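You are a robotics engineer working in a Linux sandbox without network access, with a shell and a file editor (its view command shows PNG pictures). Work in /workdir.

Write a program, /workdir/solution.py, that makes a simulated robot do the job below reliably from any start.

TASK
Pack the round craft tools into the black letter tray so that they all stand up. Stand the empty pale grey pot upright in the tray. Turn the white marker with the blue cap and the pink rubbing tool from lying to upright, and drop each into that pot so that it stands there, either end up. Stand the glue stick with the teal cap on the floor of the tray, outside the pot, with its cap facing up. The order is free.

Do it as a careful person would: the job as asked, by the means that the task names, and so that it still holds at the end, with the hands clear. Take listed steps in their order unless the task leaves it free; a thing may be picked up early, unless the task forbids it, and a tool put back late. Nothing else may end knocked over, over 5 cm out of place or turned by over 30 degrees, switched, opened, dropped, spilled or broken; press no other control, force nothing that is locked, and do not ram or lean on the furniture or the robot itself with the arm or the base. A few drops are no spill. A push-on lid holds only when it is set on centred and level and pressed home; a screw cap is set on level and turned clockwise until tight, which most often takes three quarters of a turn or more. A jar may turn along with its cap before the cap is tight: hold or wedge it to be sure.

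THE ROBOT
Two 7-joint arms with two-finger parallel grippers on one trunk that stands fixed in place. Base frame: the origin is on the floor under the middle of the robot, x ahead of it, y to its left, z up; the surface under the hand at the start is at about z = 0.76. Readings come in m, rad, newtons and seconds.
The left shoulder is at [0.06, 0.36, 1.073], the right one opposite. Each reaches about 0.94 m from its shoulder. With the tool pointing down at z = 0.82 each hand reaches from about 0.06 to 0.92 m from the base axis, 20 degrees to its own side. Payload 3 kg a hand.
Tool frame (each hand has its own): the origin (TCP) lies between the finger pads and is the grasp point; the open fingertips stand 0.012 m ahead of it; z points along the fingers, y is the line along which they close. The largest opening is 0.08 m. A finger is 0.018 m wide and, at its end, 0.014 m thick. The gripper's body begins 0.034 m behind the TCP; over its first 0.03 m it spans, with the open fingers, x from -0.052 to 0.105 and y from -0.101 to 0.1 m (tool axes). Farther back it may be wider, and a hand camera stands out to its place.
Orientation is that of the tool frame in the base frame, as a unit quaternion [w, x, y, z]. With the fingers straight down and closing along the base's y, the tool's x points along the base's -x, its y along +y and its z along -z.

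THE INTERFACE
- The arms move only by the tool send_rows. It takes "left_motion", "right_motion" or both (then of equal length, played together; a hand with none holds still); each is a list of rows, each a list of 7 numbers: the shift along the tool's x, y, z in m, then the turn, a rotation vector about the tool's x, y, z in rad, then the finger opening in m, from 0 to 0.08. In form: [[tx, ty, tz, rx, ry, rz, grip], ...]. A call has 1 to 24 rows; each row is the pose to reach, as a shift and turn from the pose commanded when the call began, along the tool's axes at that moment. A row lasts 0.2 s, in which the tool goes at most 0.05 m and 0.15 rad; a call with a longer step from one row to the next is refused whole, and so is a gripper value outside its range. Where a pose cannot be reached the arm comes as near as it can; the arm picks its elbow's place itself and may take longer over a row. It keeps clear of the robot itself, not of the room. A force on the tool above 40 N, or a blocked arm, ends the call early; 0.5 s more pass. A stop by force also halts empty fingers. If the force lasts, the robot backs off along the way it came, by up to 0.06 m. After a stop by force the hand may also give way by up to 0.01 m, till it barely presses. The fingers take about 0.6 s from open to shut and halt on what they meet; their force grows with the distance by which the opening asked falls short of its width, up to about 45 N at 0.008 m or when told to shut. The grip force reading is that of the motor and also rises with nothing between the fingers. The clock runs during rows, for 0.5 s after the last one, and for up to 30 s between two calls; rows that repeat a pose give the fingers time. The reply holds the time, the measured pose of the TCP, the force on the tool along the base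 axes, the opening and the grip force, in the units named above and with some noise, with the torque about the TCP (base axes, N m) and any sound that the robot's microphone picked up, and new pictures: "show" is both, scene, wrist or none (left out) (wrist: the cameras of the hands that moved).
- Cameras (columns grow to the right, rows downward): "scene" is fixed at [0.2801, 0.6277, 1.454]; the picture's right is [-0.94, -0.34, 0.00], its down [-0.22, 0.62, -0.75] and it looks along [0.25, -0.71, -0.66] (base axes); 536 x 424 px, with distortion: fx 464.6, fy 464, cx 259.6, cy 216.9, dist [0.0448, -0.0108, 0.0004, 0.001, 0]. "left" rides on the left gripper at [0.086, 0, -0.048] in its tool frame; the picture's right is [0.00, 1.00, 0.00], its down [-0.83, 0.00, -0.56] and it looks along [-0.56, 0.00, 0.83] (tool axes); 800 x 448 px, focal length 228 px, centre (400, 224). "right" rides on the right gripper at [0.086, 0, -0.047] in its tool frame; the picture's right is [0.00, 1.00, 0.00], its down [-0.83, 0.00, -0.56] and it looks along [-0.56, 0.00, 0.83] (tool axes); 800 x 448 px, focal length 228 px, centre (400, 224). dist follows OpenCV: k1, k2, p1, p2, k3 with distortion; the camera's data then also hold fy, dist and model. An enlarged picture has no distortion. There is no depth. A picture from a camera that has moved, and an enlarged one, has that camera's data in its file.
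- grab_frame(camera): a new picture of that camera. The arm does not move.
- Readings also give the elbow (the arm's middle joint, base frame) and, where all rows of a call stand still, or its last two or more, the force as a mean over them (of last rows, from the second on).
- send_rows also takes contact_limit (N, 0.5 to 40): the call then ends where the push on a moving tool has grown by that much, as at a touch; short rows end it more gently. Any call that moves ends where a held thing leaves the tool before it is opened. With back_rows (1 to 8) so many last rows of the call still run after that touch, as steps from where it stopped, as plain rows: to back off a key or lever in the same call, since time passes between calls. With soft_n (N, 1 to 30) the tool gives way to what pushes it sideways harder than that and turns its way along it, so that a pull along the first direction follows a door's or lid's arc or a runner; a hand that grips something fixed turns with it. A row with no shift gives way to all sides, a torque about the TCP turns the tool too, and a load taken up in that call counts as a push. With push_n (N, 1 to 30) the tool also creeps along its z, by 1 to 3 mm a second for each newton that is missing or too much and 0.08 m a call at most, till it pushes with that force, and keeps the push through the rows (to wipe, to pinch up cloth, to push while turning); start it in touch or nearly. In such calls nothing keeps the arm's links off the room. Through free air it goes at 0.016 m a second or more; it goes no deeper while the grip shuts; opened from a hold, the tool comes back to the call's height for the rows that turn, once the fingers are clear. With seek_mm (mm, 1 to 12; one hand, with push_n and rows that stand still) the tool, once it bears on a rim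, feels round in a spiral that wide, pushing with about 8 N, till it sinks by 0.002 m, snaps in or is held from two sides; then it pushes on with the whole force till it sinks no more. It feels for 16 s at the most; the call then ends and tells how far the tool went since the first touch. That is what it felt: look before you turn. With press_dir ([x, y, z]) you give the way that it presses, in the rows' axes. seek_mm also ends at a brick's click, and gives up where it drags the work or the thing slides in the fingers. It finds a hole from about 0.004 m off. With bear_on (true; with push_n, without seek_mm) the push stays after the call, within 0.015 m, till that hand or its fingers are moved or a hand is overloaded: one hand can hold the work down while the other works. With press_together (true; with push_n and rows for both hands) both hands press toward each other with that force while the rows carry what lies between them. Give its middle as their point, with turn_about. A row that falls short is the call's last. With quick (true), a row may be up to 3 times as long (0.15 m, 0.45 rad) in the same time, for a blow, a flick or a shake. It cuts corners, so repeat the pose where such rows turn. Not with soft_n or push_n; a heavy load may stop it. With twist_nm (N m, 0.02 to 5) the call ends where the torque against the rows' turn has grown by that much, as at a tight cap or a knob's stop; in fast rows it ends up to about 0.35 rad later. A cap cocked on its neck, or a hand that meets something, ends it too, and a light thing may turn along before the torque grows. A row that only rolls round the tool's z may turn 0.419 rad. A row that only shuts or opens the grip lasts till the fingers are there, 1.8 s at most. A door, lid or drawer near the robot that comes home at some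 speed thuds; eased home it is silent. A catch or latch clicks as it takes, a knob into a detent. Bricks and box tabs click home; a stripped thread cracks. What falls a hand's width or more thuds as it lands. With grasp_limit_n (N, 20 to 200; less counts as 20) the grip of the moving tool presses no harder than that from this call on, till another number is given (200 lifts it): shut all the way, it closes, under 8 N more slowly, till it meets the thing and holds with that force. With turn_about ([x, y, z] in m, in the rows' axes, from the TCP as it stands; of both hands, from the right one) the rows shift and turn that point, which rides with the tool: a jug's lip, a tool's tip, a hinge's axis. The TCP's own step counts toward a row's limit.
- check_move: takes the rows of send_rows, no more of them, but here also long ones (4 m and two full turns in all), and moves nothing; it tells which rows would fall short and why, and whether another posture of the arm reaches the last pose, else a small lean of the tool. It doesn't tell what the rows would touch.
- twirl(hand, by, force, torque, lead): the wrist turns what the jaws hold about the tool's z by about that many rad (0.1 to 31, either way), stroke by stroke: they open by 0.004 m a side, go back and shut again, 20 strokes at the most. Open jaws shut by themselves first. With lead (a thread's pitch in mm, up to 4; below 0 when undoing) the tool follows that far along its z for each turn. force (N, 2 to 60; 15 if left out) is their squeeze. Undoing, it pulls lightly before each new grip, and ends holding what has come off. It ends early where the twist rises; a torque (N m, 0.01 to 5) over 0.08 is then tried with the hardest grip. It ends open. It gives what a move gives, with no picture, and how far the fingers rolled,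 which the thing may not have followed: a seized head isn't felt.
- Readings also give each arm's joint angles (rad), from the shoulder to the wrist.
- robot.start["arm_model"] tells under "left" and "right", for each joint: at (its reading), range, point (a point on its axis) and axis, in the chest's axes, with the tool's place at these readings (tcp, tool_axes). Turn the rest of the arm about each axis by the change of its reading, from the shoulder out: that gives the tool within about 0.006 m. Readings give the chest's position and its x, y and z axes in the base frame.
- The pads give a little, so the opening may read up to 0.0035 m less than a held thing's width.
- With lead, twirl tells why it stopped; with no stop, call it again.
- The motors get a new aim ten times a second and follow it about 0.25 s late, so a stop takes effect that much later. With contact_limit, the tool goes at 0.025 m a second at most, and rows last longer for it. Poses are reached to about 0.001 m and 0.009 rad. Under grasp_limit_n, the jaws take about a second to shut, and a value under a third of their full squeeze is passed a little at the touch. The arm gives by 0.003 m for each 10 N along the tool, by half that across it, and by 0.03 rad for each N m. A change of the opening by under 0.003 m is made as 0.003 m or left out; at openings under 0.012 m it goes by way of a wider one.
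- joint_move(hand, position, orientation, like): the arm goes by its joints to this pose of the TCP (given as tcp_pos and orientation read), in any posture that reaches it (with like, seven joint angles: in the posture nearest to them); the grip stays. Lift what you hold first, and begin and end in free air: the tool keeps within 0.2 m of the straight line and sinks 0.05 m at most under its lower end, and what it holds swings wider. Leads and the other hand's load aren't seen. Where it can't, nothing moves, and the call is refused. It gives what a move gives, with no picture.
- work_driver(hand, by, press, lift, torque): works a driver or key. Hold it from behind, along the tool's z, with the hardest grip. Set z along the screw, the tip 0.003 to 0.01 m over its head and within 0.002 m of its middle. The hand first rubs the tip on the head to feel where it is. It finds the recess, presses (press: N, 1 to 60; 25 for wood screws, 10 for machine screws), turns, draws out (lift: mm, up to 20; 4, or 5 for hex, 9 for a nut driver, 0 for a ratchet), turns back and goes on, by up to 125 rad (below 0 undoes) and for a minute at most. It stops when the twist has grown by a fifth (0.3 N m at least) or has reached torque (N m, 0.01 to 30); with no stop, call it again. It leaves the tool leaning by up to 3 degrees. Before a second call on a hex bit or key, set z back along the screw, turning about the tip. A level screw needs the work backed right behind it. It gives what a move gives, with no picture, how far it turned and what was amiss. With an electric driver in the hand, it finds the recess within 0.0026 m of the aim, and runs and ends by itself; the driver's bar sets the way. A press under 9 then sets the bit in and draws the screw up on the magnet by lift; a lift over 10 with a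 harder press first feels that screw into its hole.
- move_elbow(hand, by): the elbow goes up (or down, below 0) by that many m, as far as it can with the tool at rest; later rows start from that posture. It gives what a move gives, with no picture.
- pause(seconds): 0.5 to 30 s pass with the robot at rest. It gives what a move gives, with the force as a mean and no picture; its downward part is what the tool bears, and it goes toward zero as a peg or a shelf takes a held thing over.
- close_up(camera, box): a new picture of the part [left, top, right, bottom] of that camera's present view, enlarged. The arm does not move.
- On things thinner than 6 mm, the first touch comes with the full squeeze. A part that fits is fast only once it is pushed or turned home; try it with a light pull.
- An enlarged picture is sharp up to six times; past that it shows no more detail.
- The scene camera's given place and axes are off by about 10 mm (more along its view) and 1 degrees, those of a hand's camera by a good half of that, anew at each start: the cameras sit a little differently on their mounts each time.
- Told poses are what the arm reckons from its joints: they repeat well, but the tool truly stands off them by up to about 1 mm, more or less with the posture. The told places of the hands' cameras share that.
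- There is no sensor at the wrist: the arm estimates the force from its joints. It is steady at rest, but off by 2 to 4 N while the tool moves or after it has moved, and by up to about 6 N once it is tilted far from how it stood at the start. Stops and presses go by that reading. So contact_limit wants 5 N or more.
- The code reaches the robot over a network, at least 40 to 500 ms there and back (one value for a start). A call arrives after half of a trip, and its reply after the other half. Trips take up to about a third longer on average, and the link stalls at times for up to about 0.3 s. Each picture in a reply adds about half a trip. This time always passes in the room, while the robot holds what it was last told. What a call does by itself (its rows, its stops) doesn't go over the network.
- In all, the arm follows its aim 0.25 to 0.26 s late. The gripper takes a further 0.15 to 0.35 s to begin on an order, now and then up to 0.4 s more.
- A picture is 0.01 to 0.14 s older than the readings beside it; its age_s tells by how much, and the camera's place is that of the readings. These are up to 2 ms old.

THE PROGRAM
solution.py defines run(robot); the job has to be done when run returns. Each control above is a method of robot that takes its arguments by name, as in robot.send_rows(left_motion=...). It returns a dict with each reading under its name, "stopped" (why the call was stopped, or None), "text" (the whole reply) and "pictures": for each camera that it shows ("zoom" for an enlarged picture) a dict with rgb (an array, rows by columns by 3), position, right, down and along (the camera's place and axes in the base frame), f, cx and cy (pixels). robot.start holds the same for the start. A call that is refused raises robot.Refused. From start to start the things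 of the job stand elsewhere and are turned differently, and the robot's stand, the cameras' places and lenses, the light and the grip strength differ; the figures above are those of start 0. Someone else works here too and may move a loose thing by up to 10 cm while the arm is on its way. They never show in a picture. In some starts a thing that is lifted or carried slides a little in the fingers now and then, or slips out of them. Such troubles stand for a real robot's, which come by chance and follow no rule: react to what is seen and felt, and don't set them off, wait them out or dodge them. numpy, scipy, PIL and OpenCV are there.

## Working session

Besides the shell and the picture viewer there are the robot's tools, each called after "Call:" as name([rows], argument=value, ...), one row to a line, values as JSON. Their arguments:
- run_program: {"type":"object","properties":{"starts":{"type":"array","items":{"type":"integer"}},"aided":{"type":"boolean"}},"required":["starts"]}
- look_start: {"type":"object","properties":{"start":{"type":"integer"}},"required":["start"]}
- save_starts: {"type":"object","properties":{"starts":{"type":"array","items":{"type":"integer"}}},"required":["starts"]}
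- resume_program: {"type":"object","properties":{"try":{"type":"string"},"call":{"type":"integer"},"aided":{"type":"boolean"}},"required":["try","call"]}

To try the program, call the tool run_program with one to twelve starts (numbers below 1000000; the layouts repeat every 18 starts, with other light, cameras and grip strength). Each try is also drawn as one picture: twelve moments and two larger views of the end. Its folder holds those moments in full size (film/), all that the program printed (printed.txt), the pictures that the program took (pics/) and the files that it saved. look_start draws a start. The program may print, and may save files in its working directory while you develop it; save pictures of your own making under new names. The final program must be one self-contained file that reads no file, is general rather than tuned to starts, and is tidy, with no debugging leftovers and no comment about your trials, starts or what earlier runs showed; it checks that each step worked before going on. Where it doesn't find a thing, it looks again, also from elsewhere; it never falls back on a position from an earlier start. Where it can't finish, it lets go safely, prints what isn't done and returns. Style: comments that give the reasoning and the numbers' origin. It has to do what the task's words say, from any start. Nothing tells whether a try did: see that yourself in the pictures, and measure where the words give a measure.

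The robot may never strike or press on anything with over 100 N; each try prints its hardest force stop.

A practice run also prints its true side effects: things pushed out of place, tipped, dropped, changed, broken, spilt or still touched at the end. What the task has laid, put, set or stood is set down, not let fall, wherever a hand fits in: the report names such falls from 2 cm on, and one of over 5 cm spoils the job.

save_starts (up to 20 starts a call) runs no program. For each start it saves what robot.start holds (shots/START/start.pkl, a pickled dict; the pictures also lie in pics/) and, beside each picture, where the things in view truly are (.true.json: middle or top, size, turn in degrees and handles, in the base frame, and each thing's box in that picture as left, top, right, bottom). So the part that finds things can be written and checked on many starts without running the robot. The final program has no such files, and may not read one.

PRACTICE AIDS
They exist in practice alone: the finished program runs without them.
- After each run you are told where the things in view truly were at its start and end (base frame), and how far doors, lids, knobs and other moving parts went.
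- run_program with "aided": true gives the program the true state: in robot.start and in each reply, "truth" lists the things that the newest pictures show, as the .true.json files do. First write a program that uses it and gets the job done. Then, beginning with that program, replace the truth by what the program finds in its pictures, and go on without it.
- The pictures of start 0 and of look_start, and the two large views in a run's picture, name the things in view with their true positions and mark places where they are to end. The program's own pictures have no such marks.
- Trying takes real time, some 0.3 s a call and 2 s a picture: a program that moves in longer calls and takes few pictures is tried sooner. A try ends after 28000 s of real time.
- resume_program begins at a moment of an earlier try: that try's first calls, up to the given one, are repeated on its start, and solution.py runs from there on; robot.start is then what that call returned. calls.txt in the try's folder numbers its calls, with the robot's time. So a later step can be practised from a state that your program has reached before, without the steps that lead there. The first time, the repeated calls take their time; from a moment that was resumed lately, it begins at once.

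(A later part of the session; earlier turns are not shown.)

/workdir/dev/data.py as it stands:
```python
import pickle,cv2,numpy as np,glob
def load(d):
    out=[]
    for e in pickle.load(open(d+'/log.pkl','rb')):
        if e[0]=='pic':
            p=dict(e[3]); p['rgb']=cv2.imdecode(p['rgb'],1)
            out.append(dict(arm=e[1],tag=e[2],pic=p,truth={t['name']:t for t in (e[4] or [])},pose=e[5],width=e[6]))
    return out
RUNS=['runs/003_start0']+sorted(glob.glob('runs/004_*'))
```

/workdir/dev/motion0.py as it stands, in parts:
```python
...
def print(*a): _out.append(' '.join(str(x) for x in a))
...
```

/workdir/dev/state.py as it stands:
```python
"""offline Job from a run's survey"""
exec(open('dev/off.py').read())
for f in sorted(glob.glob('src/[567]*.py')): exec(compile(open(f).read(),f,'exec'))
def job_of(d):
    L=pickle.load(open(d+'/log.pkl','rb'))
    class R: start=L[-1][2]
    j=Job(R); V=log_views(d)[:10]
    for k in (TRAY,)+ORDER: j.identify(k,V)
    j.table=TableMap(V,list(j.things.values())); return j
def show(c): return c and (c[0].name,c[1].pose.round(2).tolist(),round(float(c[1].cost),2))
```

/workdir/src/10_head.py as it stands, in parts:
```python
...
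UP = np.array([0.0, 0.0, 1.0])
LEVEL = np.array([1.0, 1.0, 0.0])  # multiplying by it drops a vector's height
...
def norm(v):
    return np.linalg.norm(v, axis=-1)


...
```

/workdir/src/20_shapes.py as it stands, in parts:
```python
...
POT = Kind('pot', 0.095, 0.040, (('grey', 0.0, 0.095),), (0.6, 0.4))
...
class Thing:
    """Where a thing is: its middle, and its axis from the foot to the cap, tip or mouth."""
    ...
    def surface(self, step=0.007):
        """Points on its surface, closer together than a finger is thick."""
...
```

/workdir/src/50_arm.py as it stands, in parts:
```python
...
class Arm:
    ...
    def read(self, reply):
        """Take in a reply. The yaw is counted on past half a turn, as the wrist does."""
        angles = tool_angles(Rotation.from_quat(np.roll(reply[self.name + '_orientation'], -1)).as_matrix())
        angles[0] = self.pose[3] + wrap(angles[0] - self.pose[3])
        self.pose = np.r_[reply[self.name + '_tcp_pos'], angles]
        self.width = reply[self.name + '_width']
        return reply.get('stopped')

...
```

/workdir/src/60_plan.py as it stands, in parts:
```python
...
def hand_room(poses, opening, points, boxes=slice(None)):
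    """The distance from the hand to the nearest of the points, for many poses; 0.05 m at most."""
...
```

```bash
cd /workdir && cat src/35_survey.py src/40_fit.py
```

```text
# ------------------------------------------------------------------ calibration and the table

FLAT_THINGS = TABLE + 0.005  # the usual height of the papers, ruler and sign that give landmarks


def landmarks(views, slack):
    """Pixel pairs that show the same spot in two views. Each picture is first drawn as if seen
    from straight above, so that patches can be matched by a shift of `slack` cells at most."""
    cell, half = 0.0012, 10  # about one pixel on the table, and half a patch in cells
    grid = table_grid((0.5, 1.15), (-0.6, 0.6), cell, FLAT_THINGS)
    details, usable = [], []
    for view in views:
        pixels = view.project(grid)
        grey = np.log(sample(view.rgb.mean(2, dtype=np.float32), pixels) + 20)
        details.append(cv2.GaussianBlur(grey, (0, 0), 1.2) - cv2.GaussianBlur(grey, (0, 0), 5))
        good = (sample(cv2.erode(view.free, np.ones((9, 9))), pixels) > 0.99) & (norm(grid - view.place) < 0.55)
        good, rim = cv2.erode(good.astype(np.uint8), np.ones((2 * half + 1,) * 2)), half + slack
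        usable.append(np.pad(good[rim:-rim, rim:-rim], rim))
    pairs = []
    for i, j in combinations(range(len(views)), 2):
        corners = cv2.goodFeaturesToTrack(details[i], 200, 0.006, 8, mask=usable[i] & usable[j], blockSize=9)
        found = []
        for col, row in [] if corners is None else corners.reshape(-1, 2).astype(int):
            patch, window = (details[k][row - r:row + r + 1, col - r:col + r + 1] for k, r in ((i, half), (j, rim)))
            match = cv2.matchTemplate(window, patch, cv2.TM_CCOEFF_NORMED)
            peak = np.array(np.unravel_index(match.argmax(), match.shape))
            if match.max() < 0.9 or np.abs(peak - slack).max() == slack:
                continue
            top = match[peak[0] - 1:peak[0] + 2, peak[1] - 1:peak[1] + 2]
            twist = (top[0, 0] + top[2, 2] - top[0, 2] - top[2, 0]) / 4
            bend = np.array([[np.diff(top[:, 1], 2)[0], twist], [twist, np.diff(top[1], 2)[0]]])
            if np.linalg.eigvalsh(bend)[1] < -0.02:  # a sharp peak, not a ridge along some edge
                shift = peak - slack - np.linalg.solve(bend, np.array(np.gradient(top))[:, 1, 1])
                found.append([grid[row, col], grid[row, col] + cell * np.r_[shift, 0]])
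        if found:
            pairs.append([(views[k], views[k].project(np.array(found)[:, n])) for n, k in enumerate((i, j))])
    return pairs


def calibrate(camera, views):
    """Learn a camera's table colour and mount; tells whether there were landmarks enough. With the
    right mount, the two rays to a landmark meet (to 0.5 mm) near the table (to 0.03 m)."""
    middle = table_grid((0.42, 0.66), (-0.1, 0.5), 0.01)  # mostly bare, so the median is the table
    camera.table_colour = np.median(np.vstack([
        sample(view.rgb.astype(np.float32), view.project(middle))[sample(view.free, view.project(middle)) > 0.99]
        for view in views]), axis=0)

    def misfit(mount, pairs, tolerance):
        camera.mount = mount
        errors = []
        for (one, at_one), (other, at_other) in pairs:
            gap, above = (one.ground(at_one, z) - other.ground(at_other, z) for z in (FLAT_THINGS, FLAT_THINGS + 0.03))
            parallax = above - gap
            errors += [np.cross(unit(parallax), gap)[:, 2] / 0.0005,
                       dot(unit(parallax), gap) / np.hypot(0.0005, norm(parallax))]
        errors = np.concatenate(errors) / tolerance
        # False matches count only by their logarithm; the mount is told to about 6 mm and 0.7 degrees.
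        return np.r_[np.sign(errors) * np.sqrt(np.log1p(errors ** 2)), mount[:3] / 0.006, mount[3:] / 0.012]

    for slack, tolerances in [(20, (8, 2)), (5, (1,))]:
        pairs = landmarks(views, slack)
        if sum(len(pair[0][1]) for pair in pairs) < 50:
            return False
        for tolerance in tolerances:
            camera.mount = least_squares(misfit, camera.mount, args=(pairs, tolerance), x_scale=0.005).x
    return True


class TableMap:
    """The table from above: how far each cell is from its edge, and from anything that lies on it."""
    CELL = 0.005
    GRID = table_grid((0.1, 1.1), (-0.9, 0.9), CELL)

    def __init__(self, views, things):
        seen, plain = 0, 0
        for view in views:
            pixels = view.project(self.GRID)
            light, green, blue = sample(cv2.blur(view.tones, (3, 3)), pixels).transpose(2, 0, 1)
            sees = (sample(view.free, pixels) > 0.99) & (norm(self.GRID - view.place) < 0.7)
            sees &= self.distance_to(~in_sight(view, self.GRID, things)) > 0.01
            seen = seen + sees
            plain = plain + (sees & (np.abs(light) < 0.5) & (np.abs(green) < 0.02) & (np.abs(blue) < 0.035))
        # The opening drops specks under 0.035 m; the rest spans the table.
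        bare = cv2.morphologyEx((plain > 0.5 * seen).astype(np.uint8), cv2.MORPH_OPEN, np.ones((7, 7)))
        top = cv2.fillConvexPoly(np.zeros_like(bare), cv2.convexHull(cv2.findNonZero(bare)), 1)
        self.to_edge = self.distance_to(top == 0)
        # The job's own things, with their shadows, are kept track of one by one and are no clutter.
        own = self.distance_to(self.heights(np.vstack([thing.surface() for thing in things])) > TABLE) < 0.04
        for thing in things:
            own |= thing.kind is TRAY and depth_in_tray(thing, self.GRID) > 0
        self.to_clutter = self.distance_to((self.to_edge > 0.025) & (bare == 0) & ~own)

    def distance_to(self, cells):
        return np.minimum(cv2.distanceTransform((~cells).astype(np.uint8), cv2.DIST_L2, 5) * self.CELL, 1.0)

    def cells(self, points):
        index = np.round((points[..., :2] - self.GRID[0, 0, :2]) / self.CELL).astype(int)
        return tuple(np.moveaxis(np.clip(index, 0, np.array(self.GRID.shape[:2]) - 1), -1, 0))

    def heights(self, points):
        heights = np.full(self.GRID.shape[:2], TABLE)
        np.maximum.at(heights, self.cells(points), points[:, 2])
        return heights


# ---------------------------------------------------------------------------- finding things
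# A guess at a thing's pose is scored by probes on both sides of the outline that it would have
# in each picture. Every test gives (agreement, weight) for each probe, and works on many guesses
# at once. A probe that is hidden or outside the picture has no weight.

def in_sight(view, points, blockers):
    """Whether points can be seen past the walls of other things."""
    seen = np.ones(points.shape[:-1], bool)
    ray = view.place - points
    for thing in blockers:
        if thing.kind is TRAY:
            share = np.clip((TABLE + TRAY_HEIGHT - points[..., 2]) / np.maximum(ray[..., 2], 1e-3), 0, 1)
            at_top = points + share[..., None] * ray
            seen &= (depth_in_tray(thing, points) > 0) == (depth_in_tray(thing, at_top) > 0)
        else:
            frame = np.column_stack([*across(thing.axis), thing.axis])
            start, way = (points - thing.middle) @ frame, ray @ frame
            a, b = dot(way * LEVEL, way) + 1e-9, dot(way * LEVEL, start)
            square = b * b - a * (dot(start * LEVEL, start) - thing.kind.radius ** 2)
            for sign in (-1, 1):
                share = (sign * np.sqrt(np.abs(square)) - b) / a
                beyond = np.abs(start[..., 2] + share * way[..., 2]) > thing.kind.length / 2
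                seen &= (square < 0) | (share < 0) | beyond
    return seen


def silhouette(view, foot, axis, start, end, radius):
    """Points round the outline that a piece of a cylinder shows to the camera."""
    level = dot(view.place - foot, axis)[:, None]
    radial = view.place - foot - level * axis
    graze = np.arccos(np.minimum(1, radius / norm(radial)))[:, None]
    # An end whose face is seen shows its far arc in the outline, any other its near arc.
    arcs = [graze + np.linspace(0, 2, 9) * (np.pi * face - graze) for face in (level > end, level < start)]
    flank = np.linspace(start, end, 7)[1:-1]
    angle = np.hstack([arcs[0], -graze + 0 * flank, arcs[1][:, ::-1], graze + 0 * flank])[..., None]
    along = np.where(graze > 0, np.r_[[end] * 9, flank[::-1], [start] * 9, flank], np.clip(level, start, end))
    toward, axis = unit(radial)[:, None], axis[:, None]
    return foot[:, None] + along[..., None] * axis + radius * (
        np.cos(angle) * toward + np.sin(angle) * np.cross(axis, toward))


def band_test(view, foot, axis, radius, band, blockers):
    """A band's outline is an edge, with its colour inside and not outside. Near probes make the
    fit sharp, far ones lead a poor guess to it. Pale colours fade where they mirror the table,
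    so for them the bare edge counts more."""
    colour, start, end = band
    line = silhouette(view, foot, axis, start, end, radius)
    pixels = view.project(line)
    middles, steps = (pixels[:, 1:] + pixels[:, :-1]) / 2, np.diff(pixels, axis=1)
    outward = unit(steps)[..., ::-1] * [-1, 1]
    thick = (view.focal * min(radius, 0.015) / norm(line.mean(1) - view.place))[:, None, None]

    def drop(image, reach):
        return sample(image, middles - reach * outward) - sample(image, middles + reach * outward)

    coloured = np.mean([drop(view.colours[colour], 1.2 + share * thick) for share in (0, 0.25, 0.7)], 0)
    edge = np.tanh(np.abs(drop(view.tones, 1.2 + 0.03 * thick)).sum(-1) / 0.2)
    share = 0.5 if colour in ('grey', 'white') else 0.2
    weight = norm(steps) / (norm(steps).sum(1, keepdims=True) + 1e-9) * sample(view.free, middles)
    return share * edge + (1 - share) * coloured, weight * in_sight(view, (line[:, 1:] + line[:, :-1]) / 2, blockers)


def paddle_test(view, foot, axis, blockers):
    """Below the rubbing tool's round handle the pink goes on in a flat paddle. Pairs of probes along
    the axis fix where it ends, there and at the top. They are 4 mm wide, as it may be seen edge on."""
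    breadth = 0.002 * unit(np.cross(axis, view.place - foot))[:, None]
    pink, weight = [], 1 / 4
    for along in [(0.0035, 0.009, 0.025, 0.1075), (-0.0005, -0.004, -0.008, 0.1125)]:
        probes = foot[:, None] + np.array(along)[:, None] * axis[:, None]
        pink.append(np.max([sample(view.colours['pink'], view.project(probes + k * breadth)) for k in (-1, 0, 1)], 0))
        weight = weight * sample(view.free, view.project(probes)) * in_sight(view, probes, blockers)
    return pink[0] - pink[1], weight


def rim_test(view, foot, axis, blockers):
    """The pot's rim is lighter than the inside next to it, and has an outer edge. Seen from
    behind, the closed end has no such ring."""
    ring = np.einsum('pk,knd->npd', heading(np.linspace(0, 2 * np.pi, 37))[:, :2], np.array(across(axis)))
    level = dot(view.place - foot, axis)[:, None]
    face = (foot + (level > 0) * POT.length * axis)[:, None]
    inner, rim, outer = (view.project(face + ring * (POT.radius - share * POT_WALL)) for share in (1, 0.5, 0))
    outward = unit(outer - inner)
    within, on, beyond = (sample(view.tones, p)[..., 0] for p in (inner - 1.5 * outward, rim, outer + 1.5 * outward))
    ridge = np.tanh((on - within) / 0.3)
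    agreement = 0.65 * np.where(level > 0, ridge, 0.6 - np.abs(ridge)) + 0.35 * np.tanh(np.abs(on - beyond) / 0.3)
    weight = sample(view.free, rim) * in_sight(view, face + ring * POT.radius, blockers) / ring.shape[1]
    return agreement, weight * ramp(np.abs(dot(unit(view.place - face), axis[:, None])), 0.1, 0.3)


def wall_test(view, middle, axis):
    """The tray's walls are black, and darker than what shows above and below them; its floor is
    too glossy to have a colour. Where a wall is the outline, the outer probes go straight out,
    which also works for a wall that is seen edge on."""
    side = across(axis)[0]
    tests = []
    for out, along, reach, span, height in [(side, axis, TRAY.radius, 0.135, TRAY_HEIGHT),
                                            (-side, axis, TRAY.radius, 0.135, TRAY_HEIGHT),
                                            (-axis, side, TRAY.length / 2, 0.095, TRAY_HEIGHT),
                                            (axis, side, TRAY.length / 2, 0.06, TRAY_LIP)]:
        base = middle + (reach - TRAY_FLARE * TRAY_HEIGHT) * out
        base, out = base[:, None] + np.linspace(-span, span, 10)[:, None] * along[:, None], out[:, None]
        slant = UP + TRAY_FLARE * out
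        edge = height * (dot(view.place - base, out) < 0)[..., None]
        inward = slant * np.sign(height / 2 - edge)
        outline, other = base + slant * edge, base + slant * (height - edge)
        pairs = [(outline + inward * min(step, height / 2) - 0.001 * out, outline + step * out)
                 for step in (0.002, 0.007, 0.03)] + [(other - 0.006 * inward, other + 0.004 * inward - 0.004 * out)]
        for pair in pairs:
            on, off = (view.project(points) for points in pair)
            light_on, light_off = (sample(view.tones, pixels)[..., 0] for pixels in (on, off))
            tests.append((0.7 * np.tanh((light_off - light_on) / 0.5) + 0.6 * ramp(light_on, -0.3, -0.8) - 0.3,
                          sample(view.free, on) * sample(view.free, off) / 160))
    return [np.hstack(part) for part in zip(*tests)]


def evidence(kind, middle, axis, views, blockers):
    """The summed agreement and weight of all probes; one full sight of a thing weighs one."""
    middle, axis = np.atleast_2d(middle, axis)
    foot = middle - axis * kind.length / 2
    total, weights = 0.0, 0.0
    for view in views:
        tests = [band_test(view, foot, axis, kind.radius, band, blockers) for band in kind.bands]
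        if kind is TRAY:
            tests.append(wall_test(view, middle, axis))
        elif kind in (POT, RUBBER):
            tests.append((rim_test if kind is POT else paddle_test)(view, foot, axis, blockers))
        # Beyond 0.5 m a rod is but a few pixels thick, and the picture counts for less.
        near = ramp(norm(middle - view.place), 0.75, 0.45)
        for (agreement, weight), share in zip(tests, kind.shares):
            total = total + share * near * (agreement * weight).sum(1)
            weights = weights + share * near * weight.sum(1)
    return total, weights


def score(kind, middle, axis, views, blockers):
    """The mean agreement, with half a picture of none added, so that hiding gains a guess nothing."""
    total, weight = evidence(kind, middle, axis, views, blockers)
    return total / (weight + 0.5)


ANY_WAY = np.eye(3), np.eye(3)  # the directions to shift along, and those to turn about
ON_A_LEVEL = np.eye(3)[:2], UP[None]


def refine(kind, middle, axis, rate, freedom, spread=0.005, rounds=8):
    """Improve guesses by random steps of shrinking size; `rate` scores them. Each guess climbs by
    itself and the worse ones drop out by and by, so an early favourite can't smother the right one."""
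    middle, axis = np.atleast_2d(middle, axis)
    shifts, turns = freedom
    lever = kind.mark - kind.length / 2
    value = rate(middle, axis)
    for count, size in zip(np.geomspace(40, 1, rounds).round().astype(int), np.geomspace(spread, 0.0007, rounds)):
        best = np.argsort(-value)[:count]
        middle, axis, value = middle[best], axis[best], value[best]
        parent = np.repeat(np.arange(len(best)), max(10, 160 // len(best)))
        step = size * RANDOM.uniform(0.1, 1, (2, len(parent), 1))
        shift = step[0] * RANDOM.normal(size=(len(parent), len(shifts))) @ shifts
        turn = step[1] * RANDOM.normal(size=(len(parent), len(turns))) @ turns * 3 / kind.length
        new_axis = unit(axis[parent] + np.cross(turn, axis[parent]))
        new_middle = middle[parent] + shift + lever * (axis[parent] - new_axis)
        new_value = rate(new_middle, new_axis).reshape(len(best), -1)
        child = new_value.argmax(1) + np.arange(len(best)) * new_value.shape[1]
        better = new_value.max(1) > value
        middle[better], axis[better] = new_middle[child[better]], new_axis[child[better]]
        value = np.maximum(value, new_value.max(1))
    return Thing(kind, middle[0], axis[0], value[0])


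def underside(kind, middle, axis):
    """The height of a thing's lowest point over the table."""
    return (middle[..., 2] - TABLE - np.abs(axis[..., 2]) * kind.length / 2 - norm(axis * LEVEL) * kind.radius)


def in_work_area(points):
    """The part of the table that the arms reach, short of the bottles along the wall."""
    return (points[..., 0] > 0.2) & (points[..., 0] < 0.98) & (np.abs(points[..., 1]) < 0.8)


def colour_spots(kind, view, height):
    """Points at a height behind the patches of a thing's main colour that are of a likely size."""
    colour, start, end = kind.bands[0]
    mask = cv2.morphologyEx((view.colours[colour] > 0.5).astype(np.uint8), cv2.MORPH_OPEN, np.ones((3, 3)))
    _, _, stats, centres = cv2.connectedComponentsWithStats(mask)
    points = view.ground(centres[1:], height)
    pixel = (points - view.place) @ view.axes[:, 2] / view.focal
    size = stats[1:, cv2.CC_STAT_AREA] * pixel ** 2 / (2 * kind.radius * (end - start))
    return points[(size > 0.08) & (size < 3.0) & in_work_area(points)]


def first_guesses(kind, views, blockers):
    """Poses to start from: the tray anywhere, another thing in any direction about its colour."""
    if kind is TRAY:
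        return RANDOM.uniform([0.25, -0.7, TABLE], [0.75, 0.7, TABLE], (4000, 3)), heading(full_turn(4000))
    spots = np.vstack([colour_spots(kind, view, TABLE + height) for view in views
                       for height in np.arange(0.01, 0.14, 0.012)])
    if not len(spots):
        return spots, spots
    # A spot at the right height has the colour in the other pictures too.
    pixels = [view.project(spots[None]) for view in views]
    seen = np.array([sample(v.free, p)[0] * in_sight(v, spots, blockers) for v, p in zip(views, pixels)])
    votes = np.array([sample(v.colours[kind.bands[0][0]], p)[0] for v, p in zip(views, pixels)])
    chance = ((seen * votes).sum(0) / (seen.sum(0) + 0.5)) ** 3 + 1e-3
    spots = spots[RANDOM.choice(len(spots), 1800, p=chance / chance.sum())]
    attitude = RANDOM.choice([LEVEL, LEVEL, UP, UP + 0.2, UP + LEVEL], len(spots))  # mostly lying or standing
    axis = unit(RANDOM.normal(size=spots.shape) * attitude)
    lever = RANDOM.choice([np.mean(band[1:]) for band in kind.vivid], (len(spots), 1)) - kind.length / 2
    return spots - lever * axis, axis


def search(kind, views, blockers=(), expected=None):
    """Find a thing, standing, lying or leaning, in pictures from several sides."""
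    def rate(middle, axis):
        # Nothing sinks into the table, little lies higher than the sign's frame, and in the tray,
        # where a pale thing looks larger and so nearer, it is likely to rest on the floor.
        low = 0.0 if kind is TRAY else underside(kind, middle, axis)
        in_tray = sum(depth_in_tray(thing, middle) > 0 for thing in blockers if thing.kind is TRAY)
        doubt = ramp(low, -0.001, -0.04) + 0.2 * ramp(low, 0.015, 0.06) + 0.08 * in_tray * ramp(low, TRAY_FLOOR, 0.01)
        return score(kind, middle, axis, views, blockers) - doubt

    guesses = first_guesses(kind, views, blockers)
    if not len(guesses[0]):
        return None
    freedom = ON_A_LEVEL if kind is TRAY else ANY_WAY
    found = refine(kind, *guesses, rate, freedom, spread=0.04 if kind is TRAY else 0.012, rounds=16)
    # End for end a thing fits almost as well, so each way round gets a second climb.
    ways = [(found.middle, found.axis), (found.middle, -found.axis), (2 * found.mark - found.middle, -found.axis)]
    ways += [(expected.middle, expected.axis)] if expected else []
    found = max((refine(kind, *way, rate, freedom, spread=kind.length / 20) for way in ways), key=lambda t: t.score)
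    if kind in (POT, GLUE) and found.tilt < 0.4:  # if it fits nearly as well standing straight, it does
        middle = found.mark - UP * (kind.mark - kind.length / 2)
        straight = refine(kind, middle, UP, rate, (np.eye(3), UP[None]))
        return straight if straight.score > found.score - 0.04 else found
    return found


def search_pot(kind, views, pot):
    """The best fit of a rod in the pot, where the other rod may hide most of it or hold it off the floor."""
    def rate(middle, axis):
        upward = axis * np.sign(axis[:, 2:])
        at_rim = middle + upward * (pot.ends[1] - middle)[:, 2:] / np.maximum(upward[:, 2:], 0.1)
        out = norm((np.array([middle - upward * kind.length / 2, at_rim]) - pot.middle) * LEVEL).max(0) + kind.radius
        low = underside(kind, middle, axis)
        doubt = ramp(out, POT.radius - POT_WALL, 0.08) + ramp(low, 0.001, -0.045) + 0.08 * ramp(low, 0.011, 0.02)
        return score(kind, middle, axis, views, [pot]) - doubt

    foot, rim = (pot.at(along) + RANDOM.uniform(-0.03, 0.03, (600, 3)) * LEVEL for along in (POT_WALL, POT.length))
    upward, ends = unit(rim - foot), RANDOM.choice([-1, 1], (600, 1))
    # Its flanks fit fairly well at any height, so each height gets a climb of its own.
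    return max((refine(kind, foot + upward * (kind.length / 2 + rise), upward * ends, rate, ANY_WAY)
                for rise in (0.0, 0.015, 0.03, 0.045)), key=lambda thing: thing.score)


def sightings(thing, views):
    """In how many pictures some band of a thing shows its colour."""
    return sum(any(sample(view.colours[colour] * view.free, view.project(thing.at(np.linspace(a, b, 7))[None])).sum() > 1
                   for colour, a, b in thing.kind.vivid) for view in views)


def track(thing, views, blockers=(), spread=0.006):
    """A known thing's place in new pictures. Its height is kept, so one picture is enough."""
    return refine(thing.kind, thing.middle, thing.axis, lambda m, a: score(thing.kind, m, a, views, blockers),
                  ON_A_LEVEL, spread, rounds=12)


def measure_in_hand(held, view, blockers=()):
    """How a held thing, given in the tool frame, sits now. Between flat pads it can only turn about
    the closing line and slide along itself. It may also sit a trifle high, aside or askew, which
    matters to nothing but the fit. The camera sees the turn edge on and can be 5 degrees out. So a
    turn has to be more than that and to fit clearly better, above all on the thin rubbing tool."""
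    axes, closing = tool_axes(view.pose), np.array([0.0, 1.0, 0.0])
    square = np.cross(held.axis, closing)

    def seat(changes):
        turn, slide, high, aside, askew = changes.T[..., None]
        rotation = Rotation.from_rotvec(turn * closing) * Rotation.from_rotvec(askew * square)
        return rotation.apply(held.middle + slide * held.axis + high * square + aside * closing), rotation.apply(held.axis)

    def fit(most_turn):
        spread = np.array([0.1 * most_turn, 0.003, 0.003, 0.0015, 0.02])
        changes = RANDOM.triangular(-1, 0, 1, (2500, 5)) * [most_turn, 0.03, 0.0, 0.0, 0.04]
        for size in np.geomspace(1, 0.1, 7):
            middle, axis = seat(changes)
            value = (score(held.kind, view.pose[:3] + middle @ axes.T, axis @ axes.T, [view], blockers)
                     - np.abs(changes) @ [0.05, 2, 6, 2, 0.2])  # of equal fits, the least change
            best = changes[np.argsort(-value)[:10]]
            changes = np.vstack([best, best.repeat(25, axis=0) + RANDOM.normal(size=(250, 5)) * size * spread])
        return best[0], value.max()

    (slid, slid_value), (turned, value) = fit(0.0), fit(1.0)
    has_turned = abs(turned[0]) > 0.09 and value > slid_value + (0.035 if held.kind is RUBBER else 0.015)
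    return Thing(held.kind, *seat((turned if has_turned else slid) * [1, 1, 0, 0, 0]), value)
```

```bash
cd /workdir; cat dev/trace.py | head -120; ls runs/014_start101 runs/014_start101/pics | head -30
```

```text
# ---- development tracing
import pickle as _pk, time as _tm, traceback as _tb
_LOG, _OUT, _S = [], [], dict(truth={}, tag='', clock=0, job=None)
_N = {'pot':'brush pot','rubbing tool':'burnisher','marker':'marker pen','glue stick':'glue stick','tray':'letter tray'}
np.set_printoptions(suppress=True, linewidth=200, precision=3)
def _say(*a): _OUT.append(f"{_S['clock']:6.1f} " + ' '.join(str(x) for x in a))
def _desc(t):
    if t is None: return 'None'
    tr = _S['truth'].get(_N[t.kind.name]); s = f'{t.kind.name[:3]} {t.middle} tilt {np.degrees(t.tilt):.0f} yaw {np.degrees(bearing(t.axis)):.0f} sc {t.score:.2f}'
    if tr: s += f" ERR {((t.middle - tr['centre']) * 1000).round().astype(int)[:2 if t.kind is TRAY else 3]} tilt {tr['tilt']} z {tr['foot_top_z']}"
    return s
def _wrap(owner, name, after=None, tag=False):
    f = owner[name] if isinstance(owner, dict) else getattr(owner, name)
    def g(*a, **k):
        old = _S['tag']
        if tag: _S['tag'] = name
        t = _tm.process_time(); r = f(*a, **k); _S['dt'] = round(_tm.process_time() - t, 1); _S['tag'] = old
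        if after: after(r, *a, **k)
        return r
    if isinstance(owner, dict): owner[name] = g
    else: setattr(owner, name, g)
def _look(self):
    o = self.robot.grab_frame(camera=self.name); p = o['pictures'][self.name]
    for t in o.get('truth') or []: _S['truth'][t['name']] = t
    q = dict(p); q['rgb'] = cv2.imencode('.png', p['rgb'])[1]
    _LOG.append(('pic', self.name, _S['tag'], q, o.get('truth'), self.pose.copy(), self.width))
    return View(p, self.camera, self.pose, self.width)
Arm.look = _look
_n = lambda: len(_LOG) - 1
def _rd(r, self, reply): _S['clock'] = reply['clock']; _S['reply'] = reply
_wrap(Arm, 'read', _rd)
_wrap(Arm, 'move', lambda r, a, *w, **k: r and _say('  STOP', r[:70], 'short by', (a.pose - w[-1]), k, _S['reply'][a.name + '_wrist_force'], _S['reply'][a.name + '_joint angles'] if 'short' in r else ''))
_wrap(Arm, 'grip', lambda r, a, w: w == 0 and _say('  grip', a.width, r))
_wrap(Arm, 'swing', lambda r, a, g: r and _say('  swing stop', r, g))
_wrap(globals(), 'calibrate', lambda r, c, v: _say('cal', r, c.mount * 1000))
_wrap(globals(), 'search', lambda r, k, v, *a: _say(f'  #{_n()} search', _desc(r), 'seen', r and k is not TRAY and sightings(r, v)))
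_wrap(globals(), 'search_pot', lambda r, k, v, *a: _say(f'  #{_n()} potsearch', _desc(r), 'seen', sightings(r, v)))
_wrap(globals(), 'track', lambda r, t, *a, **k: t.kind is TRAY and r.distance_to(t) > 0.012 and r.score > .27 and _say(f'  #{_n()} TRAY', _desc(r)))
_rc = Job.recheck
def _recheck(t, v, b, s):
    r = _rc(t, v, b, s); a, w = evidence(t.kind, t.middle, t.axis, [v], b)
    _say(f'  #{_n()} track', _desc(r) if r else 'GONE', 'was %.2f/%.2f' % (a[0], w[0])); return r
Job.recheck = staticmethod(_recheck)
_wrap(globals(), 'measure_in_hand', lambda r, h, v, *a: _say(f'  #{_n()} inhand d', ((r.middle - h.middle) * 1000).round(), round(norm(r.axis - h.axis), 2), _desc(r.out_of(v.pose))))
_wrap(Planner, 'choose', lambda r, p, *a, **k: _say('CHOOSE' if k.get('final') else 'ASIDE', p.kind.name, _S['dt'], 's', r and (r[0].name, r[1].pose, float(r[1].opening), round(float(r[1].cost), 2))))
_wrap(Planner, 'carry_path', lambda r, p, arm, held, goal: _say('  carry', len(r), 'top', r[:, 2].max().round(3), 'goal', goal))
_wrap(Job, 'sweep', tag=True); _wrap(Job, 'approach', tag=True); _wrap(Job, 'pick', lambda r, *a: r is None and _say('  PICK FAILED'))
_wrap(Planner, 'nudge', lambda r, p, *a: _say('NUDGE', p.kind.name, r and (r[0].name, *r[1:])))
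_wrap(Job, 'inspect', lambda r, j, *a: _say('  done:', [k.name[:3] for k in ORDER if j.is_done(k)]), True)
_wrap(Job, 'deliver', lambda r, j, a, f: (not r or not f) and _say('  DELIVER', 'final' if f else 'aside', r), True)
_wrap(Job, 'lower', lambda r, j, a, g, **k: _say('  lower', r, round((a.pose - g)[2] * 1000, 1)))
_wrap(Job, 'find', lambda r, j, k: _say('FIND', k.name, k in j.things))
_wrap(Job, '__init__', lambda r, j, *a: _S.update(job=j))
_run = run
class _R:
    def __init__(s, r): s._r = r
    def __getattr__(s, n): return getattr(s._r, n)
    def joint_move(s, **k):
        try: return s._r.joint_move(**k)
        except s._r.Refused as e: _say('  REFUSED', k['hand'], np.array(k['position']), str(e)[:110]); raise
def run(robot):
    try: _run(_R(robot))
    except Exception: print(_tb.format_exc()[-900:]); _say(_tb.format_exc())
    finally:
        j = _S['job']; print('tries', list(j.tries.values()), 'cpu', round(_tm.process_time()), 'lean', [round(np.degrees(np.arccos(abs(j.things[k].axis[2])))) for k in RODS if k in j.things])
        _LOG.append(('cams', {a.name: (a.camera.mount, a.camera.table_colour) for a in j.arms}, {k: v for k, v in robot.start.items() if k != 'pictures'}))
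        _pk.dump(_LOG, open('log.pkl', 'wb')); open('out.txt', 'w').write('\n'.join(_OUT) + '\n')
runs/014_start101:
calls.txt
film
film.png
log.pkl
out.txt
pics
printed.txt
solution.py

runs/014_start101/pics:
000_left.json
000_left.png
000_right.json
000_right.png
000_scene.json
000_scene.png
004_left.json
004_left.png
007_left.json
007_left.png
009_left.json
009_left.png
012_left.json
012_left.png
014_left.json
014_left.png
019_right.json
019_right.png
022_right.json
```

```bash
cd /workdir; cat dev/crop.py; for r in 013_start82 014_start101 014_start100 014_start85; do echo == $r; grep -n -A9 "CHOOSE rubbing" runs/$r/out.txt | grep -E "carry|lower|inhand|grip" | cut -c1-170 | tail -5; grep -A12 "CHOOSE rubbing" runs/$r/out.txt | grep -E "lower|STOP" | cut -c1-200; done
```

```text
"""crops about a place of some logged views: run x y z size idx..."""
exec(open('dev/off.py').read())
a=sys.argv; L=pickle.load(open(a[1]+'/log.pkl','rb')); pickle.dump([L[int(i)] for i in a[6:]]+L[-1:],open('/tmp/log.pkl','wb')); p=np.array(a[2:5],float); ims=[]
for v in log_views('/tmp'):
    n=int(v.focal*float(a[5])/((p-v.place)@v.axes[:,2])); ims.append(cv2.resize(cv2.getRectSubPix(v.rgb,(n,n),tuple(map(float,v.project(p[None])[0]))),(260,260),interpolation=cv2.INTER_CUBIC))
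tile(ims,min(5,len(ims)),w=260)
== 013_start82
40- 165.3   grip 0.01 None
41- 166.7   #31 inhand d [-1.  0. -6.] 0.2 rub [0.763 0.081 0.805] tilt 97 yaw -141 sc 0.46 ERR [-5  2  2] tilt 6 z [0.793, 0.812]
42- 166.7   carry 35 top 0.961 goal [ 0.442 -0.208  0.861 -1.571 -0.95   0.   ]
43- 175.4   #32 inhand d [ 1. -0.  0.] 0.0 rub [ 0.442 -0.214  0.928] tilt 10 yaw -91 sc 0.45 ERR [-4  3  3] tilt 91 z [0.865, 0.985]
45- 182.6   lower True -0.2
 182.6   lower True -0.2
== 014_start101
33- 157.5   grip 0.0099 None
34- 158.9   #28 inhand d [-0.  0. -0.] 0.0 rub [0.816 0.132 0.801] tilt 85 yaw -141 sc 0.48 ERR [-3  5 -1] tilt 3 z [0.794, 0.811]
35- 158.9   carry 29 top 0.967 goal [ 0.527 -0.168  0.862 -2.356 -0.75   0.   ]
36- 166.5   #29 inhand d [ 0. -0.  0.] 0.0 rub [ 0.524 -0.17   0.943] tilt 10 yaw -136 sc 0.46 ERR [-4  4 -2] tilt 78 z [0.884, 1.005]
38- 174.4   lower True 0.4
 174.4   lower True 0.4
== 014_start100
24- 133.0   grip 0.01 None
25- 134.4   #22 inhand d [-1.  0. -1.] 0.0 rub [0.766 0.081 0.802] tilt 85 yaw -141 sc 0.48 ERR [-3  4  0] tilt 3 z [0.793, 0.81]
26- 134.4   carry 32 top 0.967 goal [ 0.471 -0.194  0.862 -2.618 -0.75   0.   ]
27- 142.7   #23 inhand d [-0.  0. -0.] 0.0 rub [ 0.466 -0.197  0.943] tilt 10 yaw -150 sc 0.46 ERR [-2  4  1] tilt 78 z [0.882, 1.002]
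29- 150.9   lower True -0.4
 150.9   lower True -0.4
== 014_start85
24- 137.1   grip 0.0096 None
25- 138.6   #22 inhand d [-2.  0. -1.] 0.0 rub [0.766 0.083 0.802] tilt 86 yaw -141 sc 0.48 ERR [-3  5  0] tilt 3 z [0.794, 0.81]
26- 138.6   carry 28 top 0.966 goal [ 0.53  -0.213  0.863 -2.356 -0.75   0.   ]
27- 146.4   #23 inhand d [-0.  0. -0.] 0.0 rub [ 0.527 -0.217  0.944] tilt 10 yaw -137 sc 0.47 ERR [-3  4  0] tilt 79 z [0.884, 1.004]
29- 154.9   lower True 0.3
 154.9   lower True 0.3
```

```bash
cd /workdir && grep -n "def tile" -A8 dev/off.py && python dev/crop.py runs/014_start101 0.816 0.132 0.771 0.15 25 26 27
```

```text
16:def tile(ims,cols,path='/tmp/a.png',w=None):
17-    w=w or 1600//cols
18-    ims=[cv2.resize(i,(w,w*i.shape[0]//i.shape[1]),interpolation=cv2.INTER_AREA) for i in ims]
19-    while len(ims)%cols: ims.append(ims[0]*0)
20-    cv2.imwrite(path,np.vstack([np.hstack(ims[i:i+cols]) for i in range(0,len(ims),cols)])[:,:,::-1])
21-def classes(v):
22-    im=np.repeat(v.rgb.mean(2,keepdims=True),3,2)*0.5
23-    for k,c in dict(white=(255,255,255),grey=(255,255,0),blue=(0,0,255),teal=(0,255,255),pink=(255,0,255)).items():
24-        a=v.colours[k][...,None]; im=im*(1-a)+a*np.array(c)
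```

View /tmp/a.png

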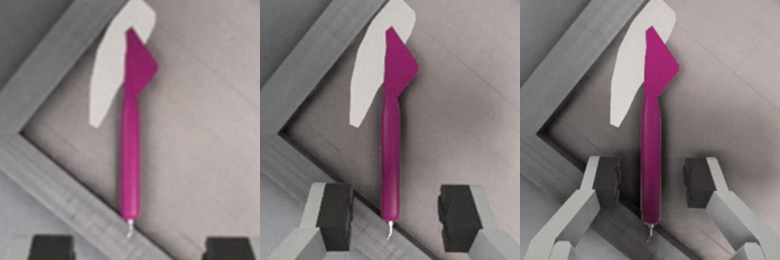

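```bash
cd /workdir && cat > /tmp/t.py <<'E'
exec(open('dev/state.py').read())
np.set_printoptions(suppress=True,precision=3,linewidth=200)
for d in ['runs/015_start94','runs/015_start85','runs/015_start91']:
    L=pickle.load(open(d+'/log.pkl','rb'))
    for i,e in enumerate(L):
        if len(e)==7 and e[2]=='approach' and abs(e[6]-.018)<.003:
            tr={t['name']:t for t in e[4] or []}
            pot=Thing(POT,np.array(tr['brush pot']['centre']),UP)
            p=e[5].copy(); p[2]=.855
            print(d[-2:],i,e[5],'pot',pot.middle,'room',hand_room(p[None],.018,pot.surface(.003)), 'r',norm((p[:3]-pot.middle)*LEVEL).round(3))
E
python /tmp/t.py; grep -E "search pot" runs/015_start94/out.txt runs/015_start85/out.txt | cut -c1-150 | head
```

```text
94 28 [ 0.533 -0.431  0.966 -1.708  0.085 -0.091] pot [ 0.536 -0.411  0.811] room [0.001] r 0.02
94 29 [ 0.533 -0.43   0.897 -1.708  0.091 -0.086] pot [ 0.536 -0.411  0.811] room [0.001] r 0.02
85 42 [ 0.475 -0.219  0.969 -2.55   0.149 -0.097] pot [ 0.495 -0.206  0.811] room [0.] r 0.024
85 43 [ 0.48  -0.218  0.898 -2.558  0.138 -0.099] pot [ 0.495 -0.206  0.811] room [0.001] r 0.019
85 48 [ 0.478 -0.216  0.961 -2.403 -0.036  0.003] pot [ 0.495 -0.207  0.811] room [0.001] r 0.019
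85 49 [ 0.481 -0.216  0.891 -2.411 -0.026  0.005] pot [ 0.495 -0.207  0.811] room [0.004] r 0.017
91 32 [ 0.495 -0.436  0.963 -0.683  0.099 -0.086] pot [ 0.481 -0.426  0.811] room [0.001] r 0.017
91 33 [ 0.494 -0.435  0.891 -0.683  0.1   -0.095] pot [ 0.481 -0.426  0.811] room [0.001] r 0.016
91 34 [ 0.494 -0.434  0.86  -0.683  0.098 -0.088] pot [ 0.481 -0.425  0.812] room [0.] r 0.016
runs/015_start94/out.txt:  35.0   #9 search pot [0.535 0.164 0.807] tilt 0 yaw 0 sc 0.61 ERR [-1  0  0] tilt 0 z [0.76, 0.855] seen 7
runs/015_start94/out.txt: 111.1   #18 search pot [ 0.536 -0.411  0.81 ] tilt 0 yaw 0 sc 0.74 ERR [ 0  0 -1] tilt 0 z [0.764, 0.859] seen 4
runs/015_start94/out.txt: 166.5   #27 search pot [ 0.536 -0.411  0.811] tilt 0 yaw 0 sc 0.73 ERR [0 0 0] tilt 0 z [0.764, 0.859] seen 3
runs/015_start94/out.txt: 196.0   #33 search pot [ 0.536 -0.411  0.811] tilt 0 yaw 0 sc 0.74 ERR [0 0 0] tilt 0 z [0.764, 0.859] seen 3
runs/015_start94/out.txt: 280.2   #47 search pot [ 0.537 -0.411  0.81 ] tilt 0 yaw 0 sc 0.74 ERR [ 1  0 -1] tilt 0 z [0.764, 0.859] seen 3
runs/015_start94/out.txt: 403.4   #72 search pot [ 0.537 -0.411  0.811] tilt 0 yaw 0 sc 0.68 ERR [1 0 0] tilt 0 z [0.764, 0.859] seen 3
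runs/015_start94/out.txt: 448.8   #81 search pot [ 0.536 -0.41   0.811] tilt 0 yaw 0 sc 0.68 ERR [0 1 0] tilt 0 z [0.764, 0.859] seen 3
runs/015_start94/out.txt: 459.2   #85 search pot [ 0.536 -0.411  0.811] tilt 0 yaw 0 sc 0.67 ERR [0 0 0] tilt 0 z [0.764, 0.859] seen 2
runs/015_start85/out.txt:  37.2   #9 search pot [ 0.599 -0.005  0.808] tilt 0 yaw 0 sc 0.67 ERR [ 0 -1  1] tilt 0 z [0.76, 0.855] seen 10
runs/015_start85/out.txt: 116.8   #18 search pot [ 0.494 -0.207  0.812] tilt 0 yaw 0 sc 0.73 ERR [-1 -1  1] tilt 0 z [0.764, 0.859] seen 4
```

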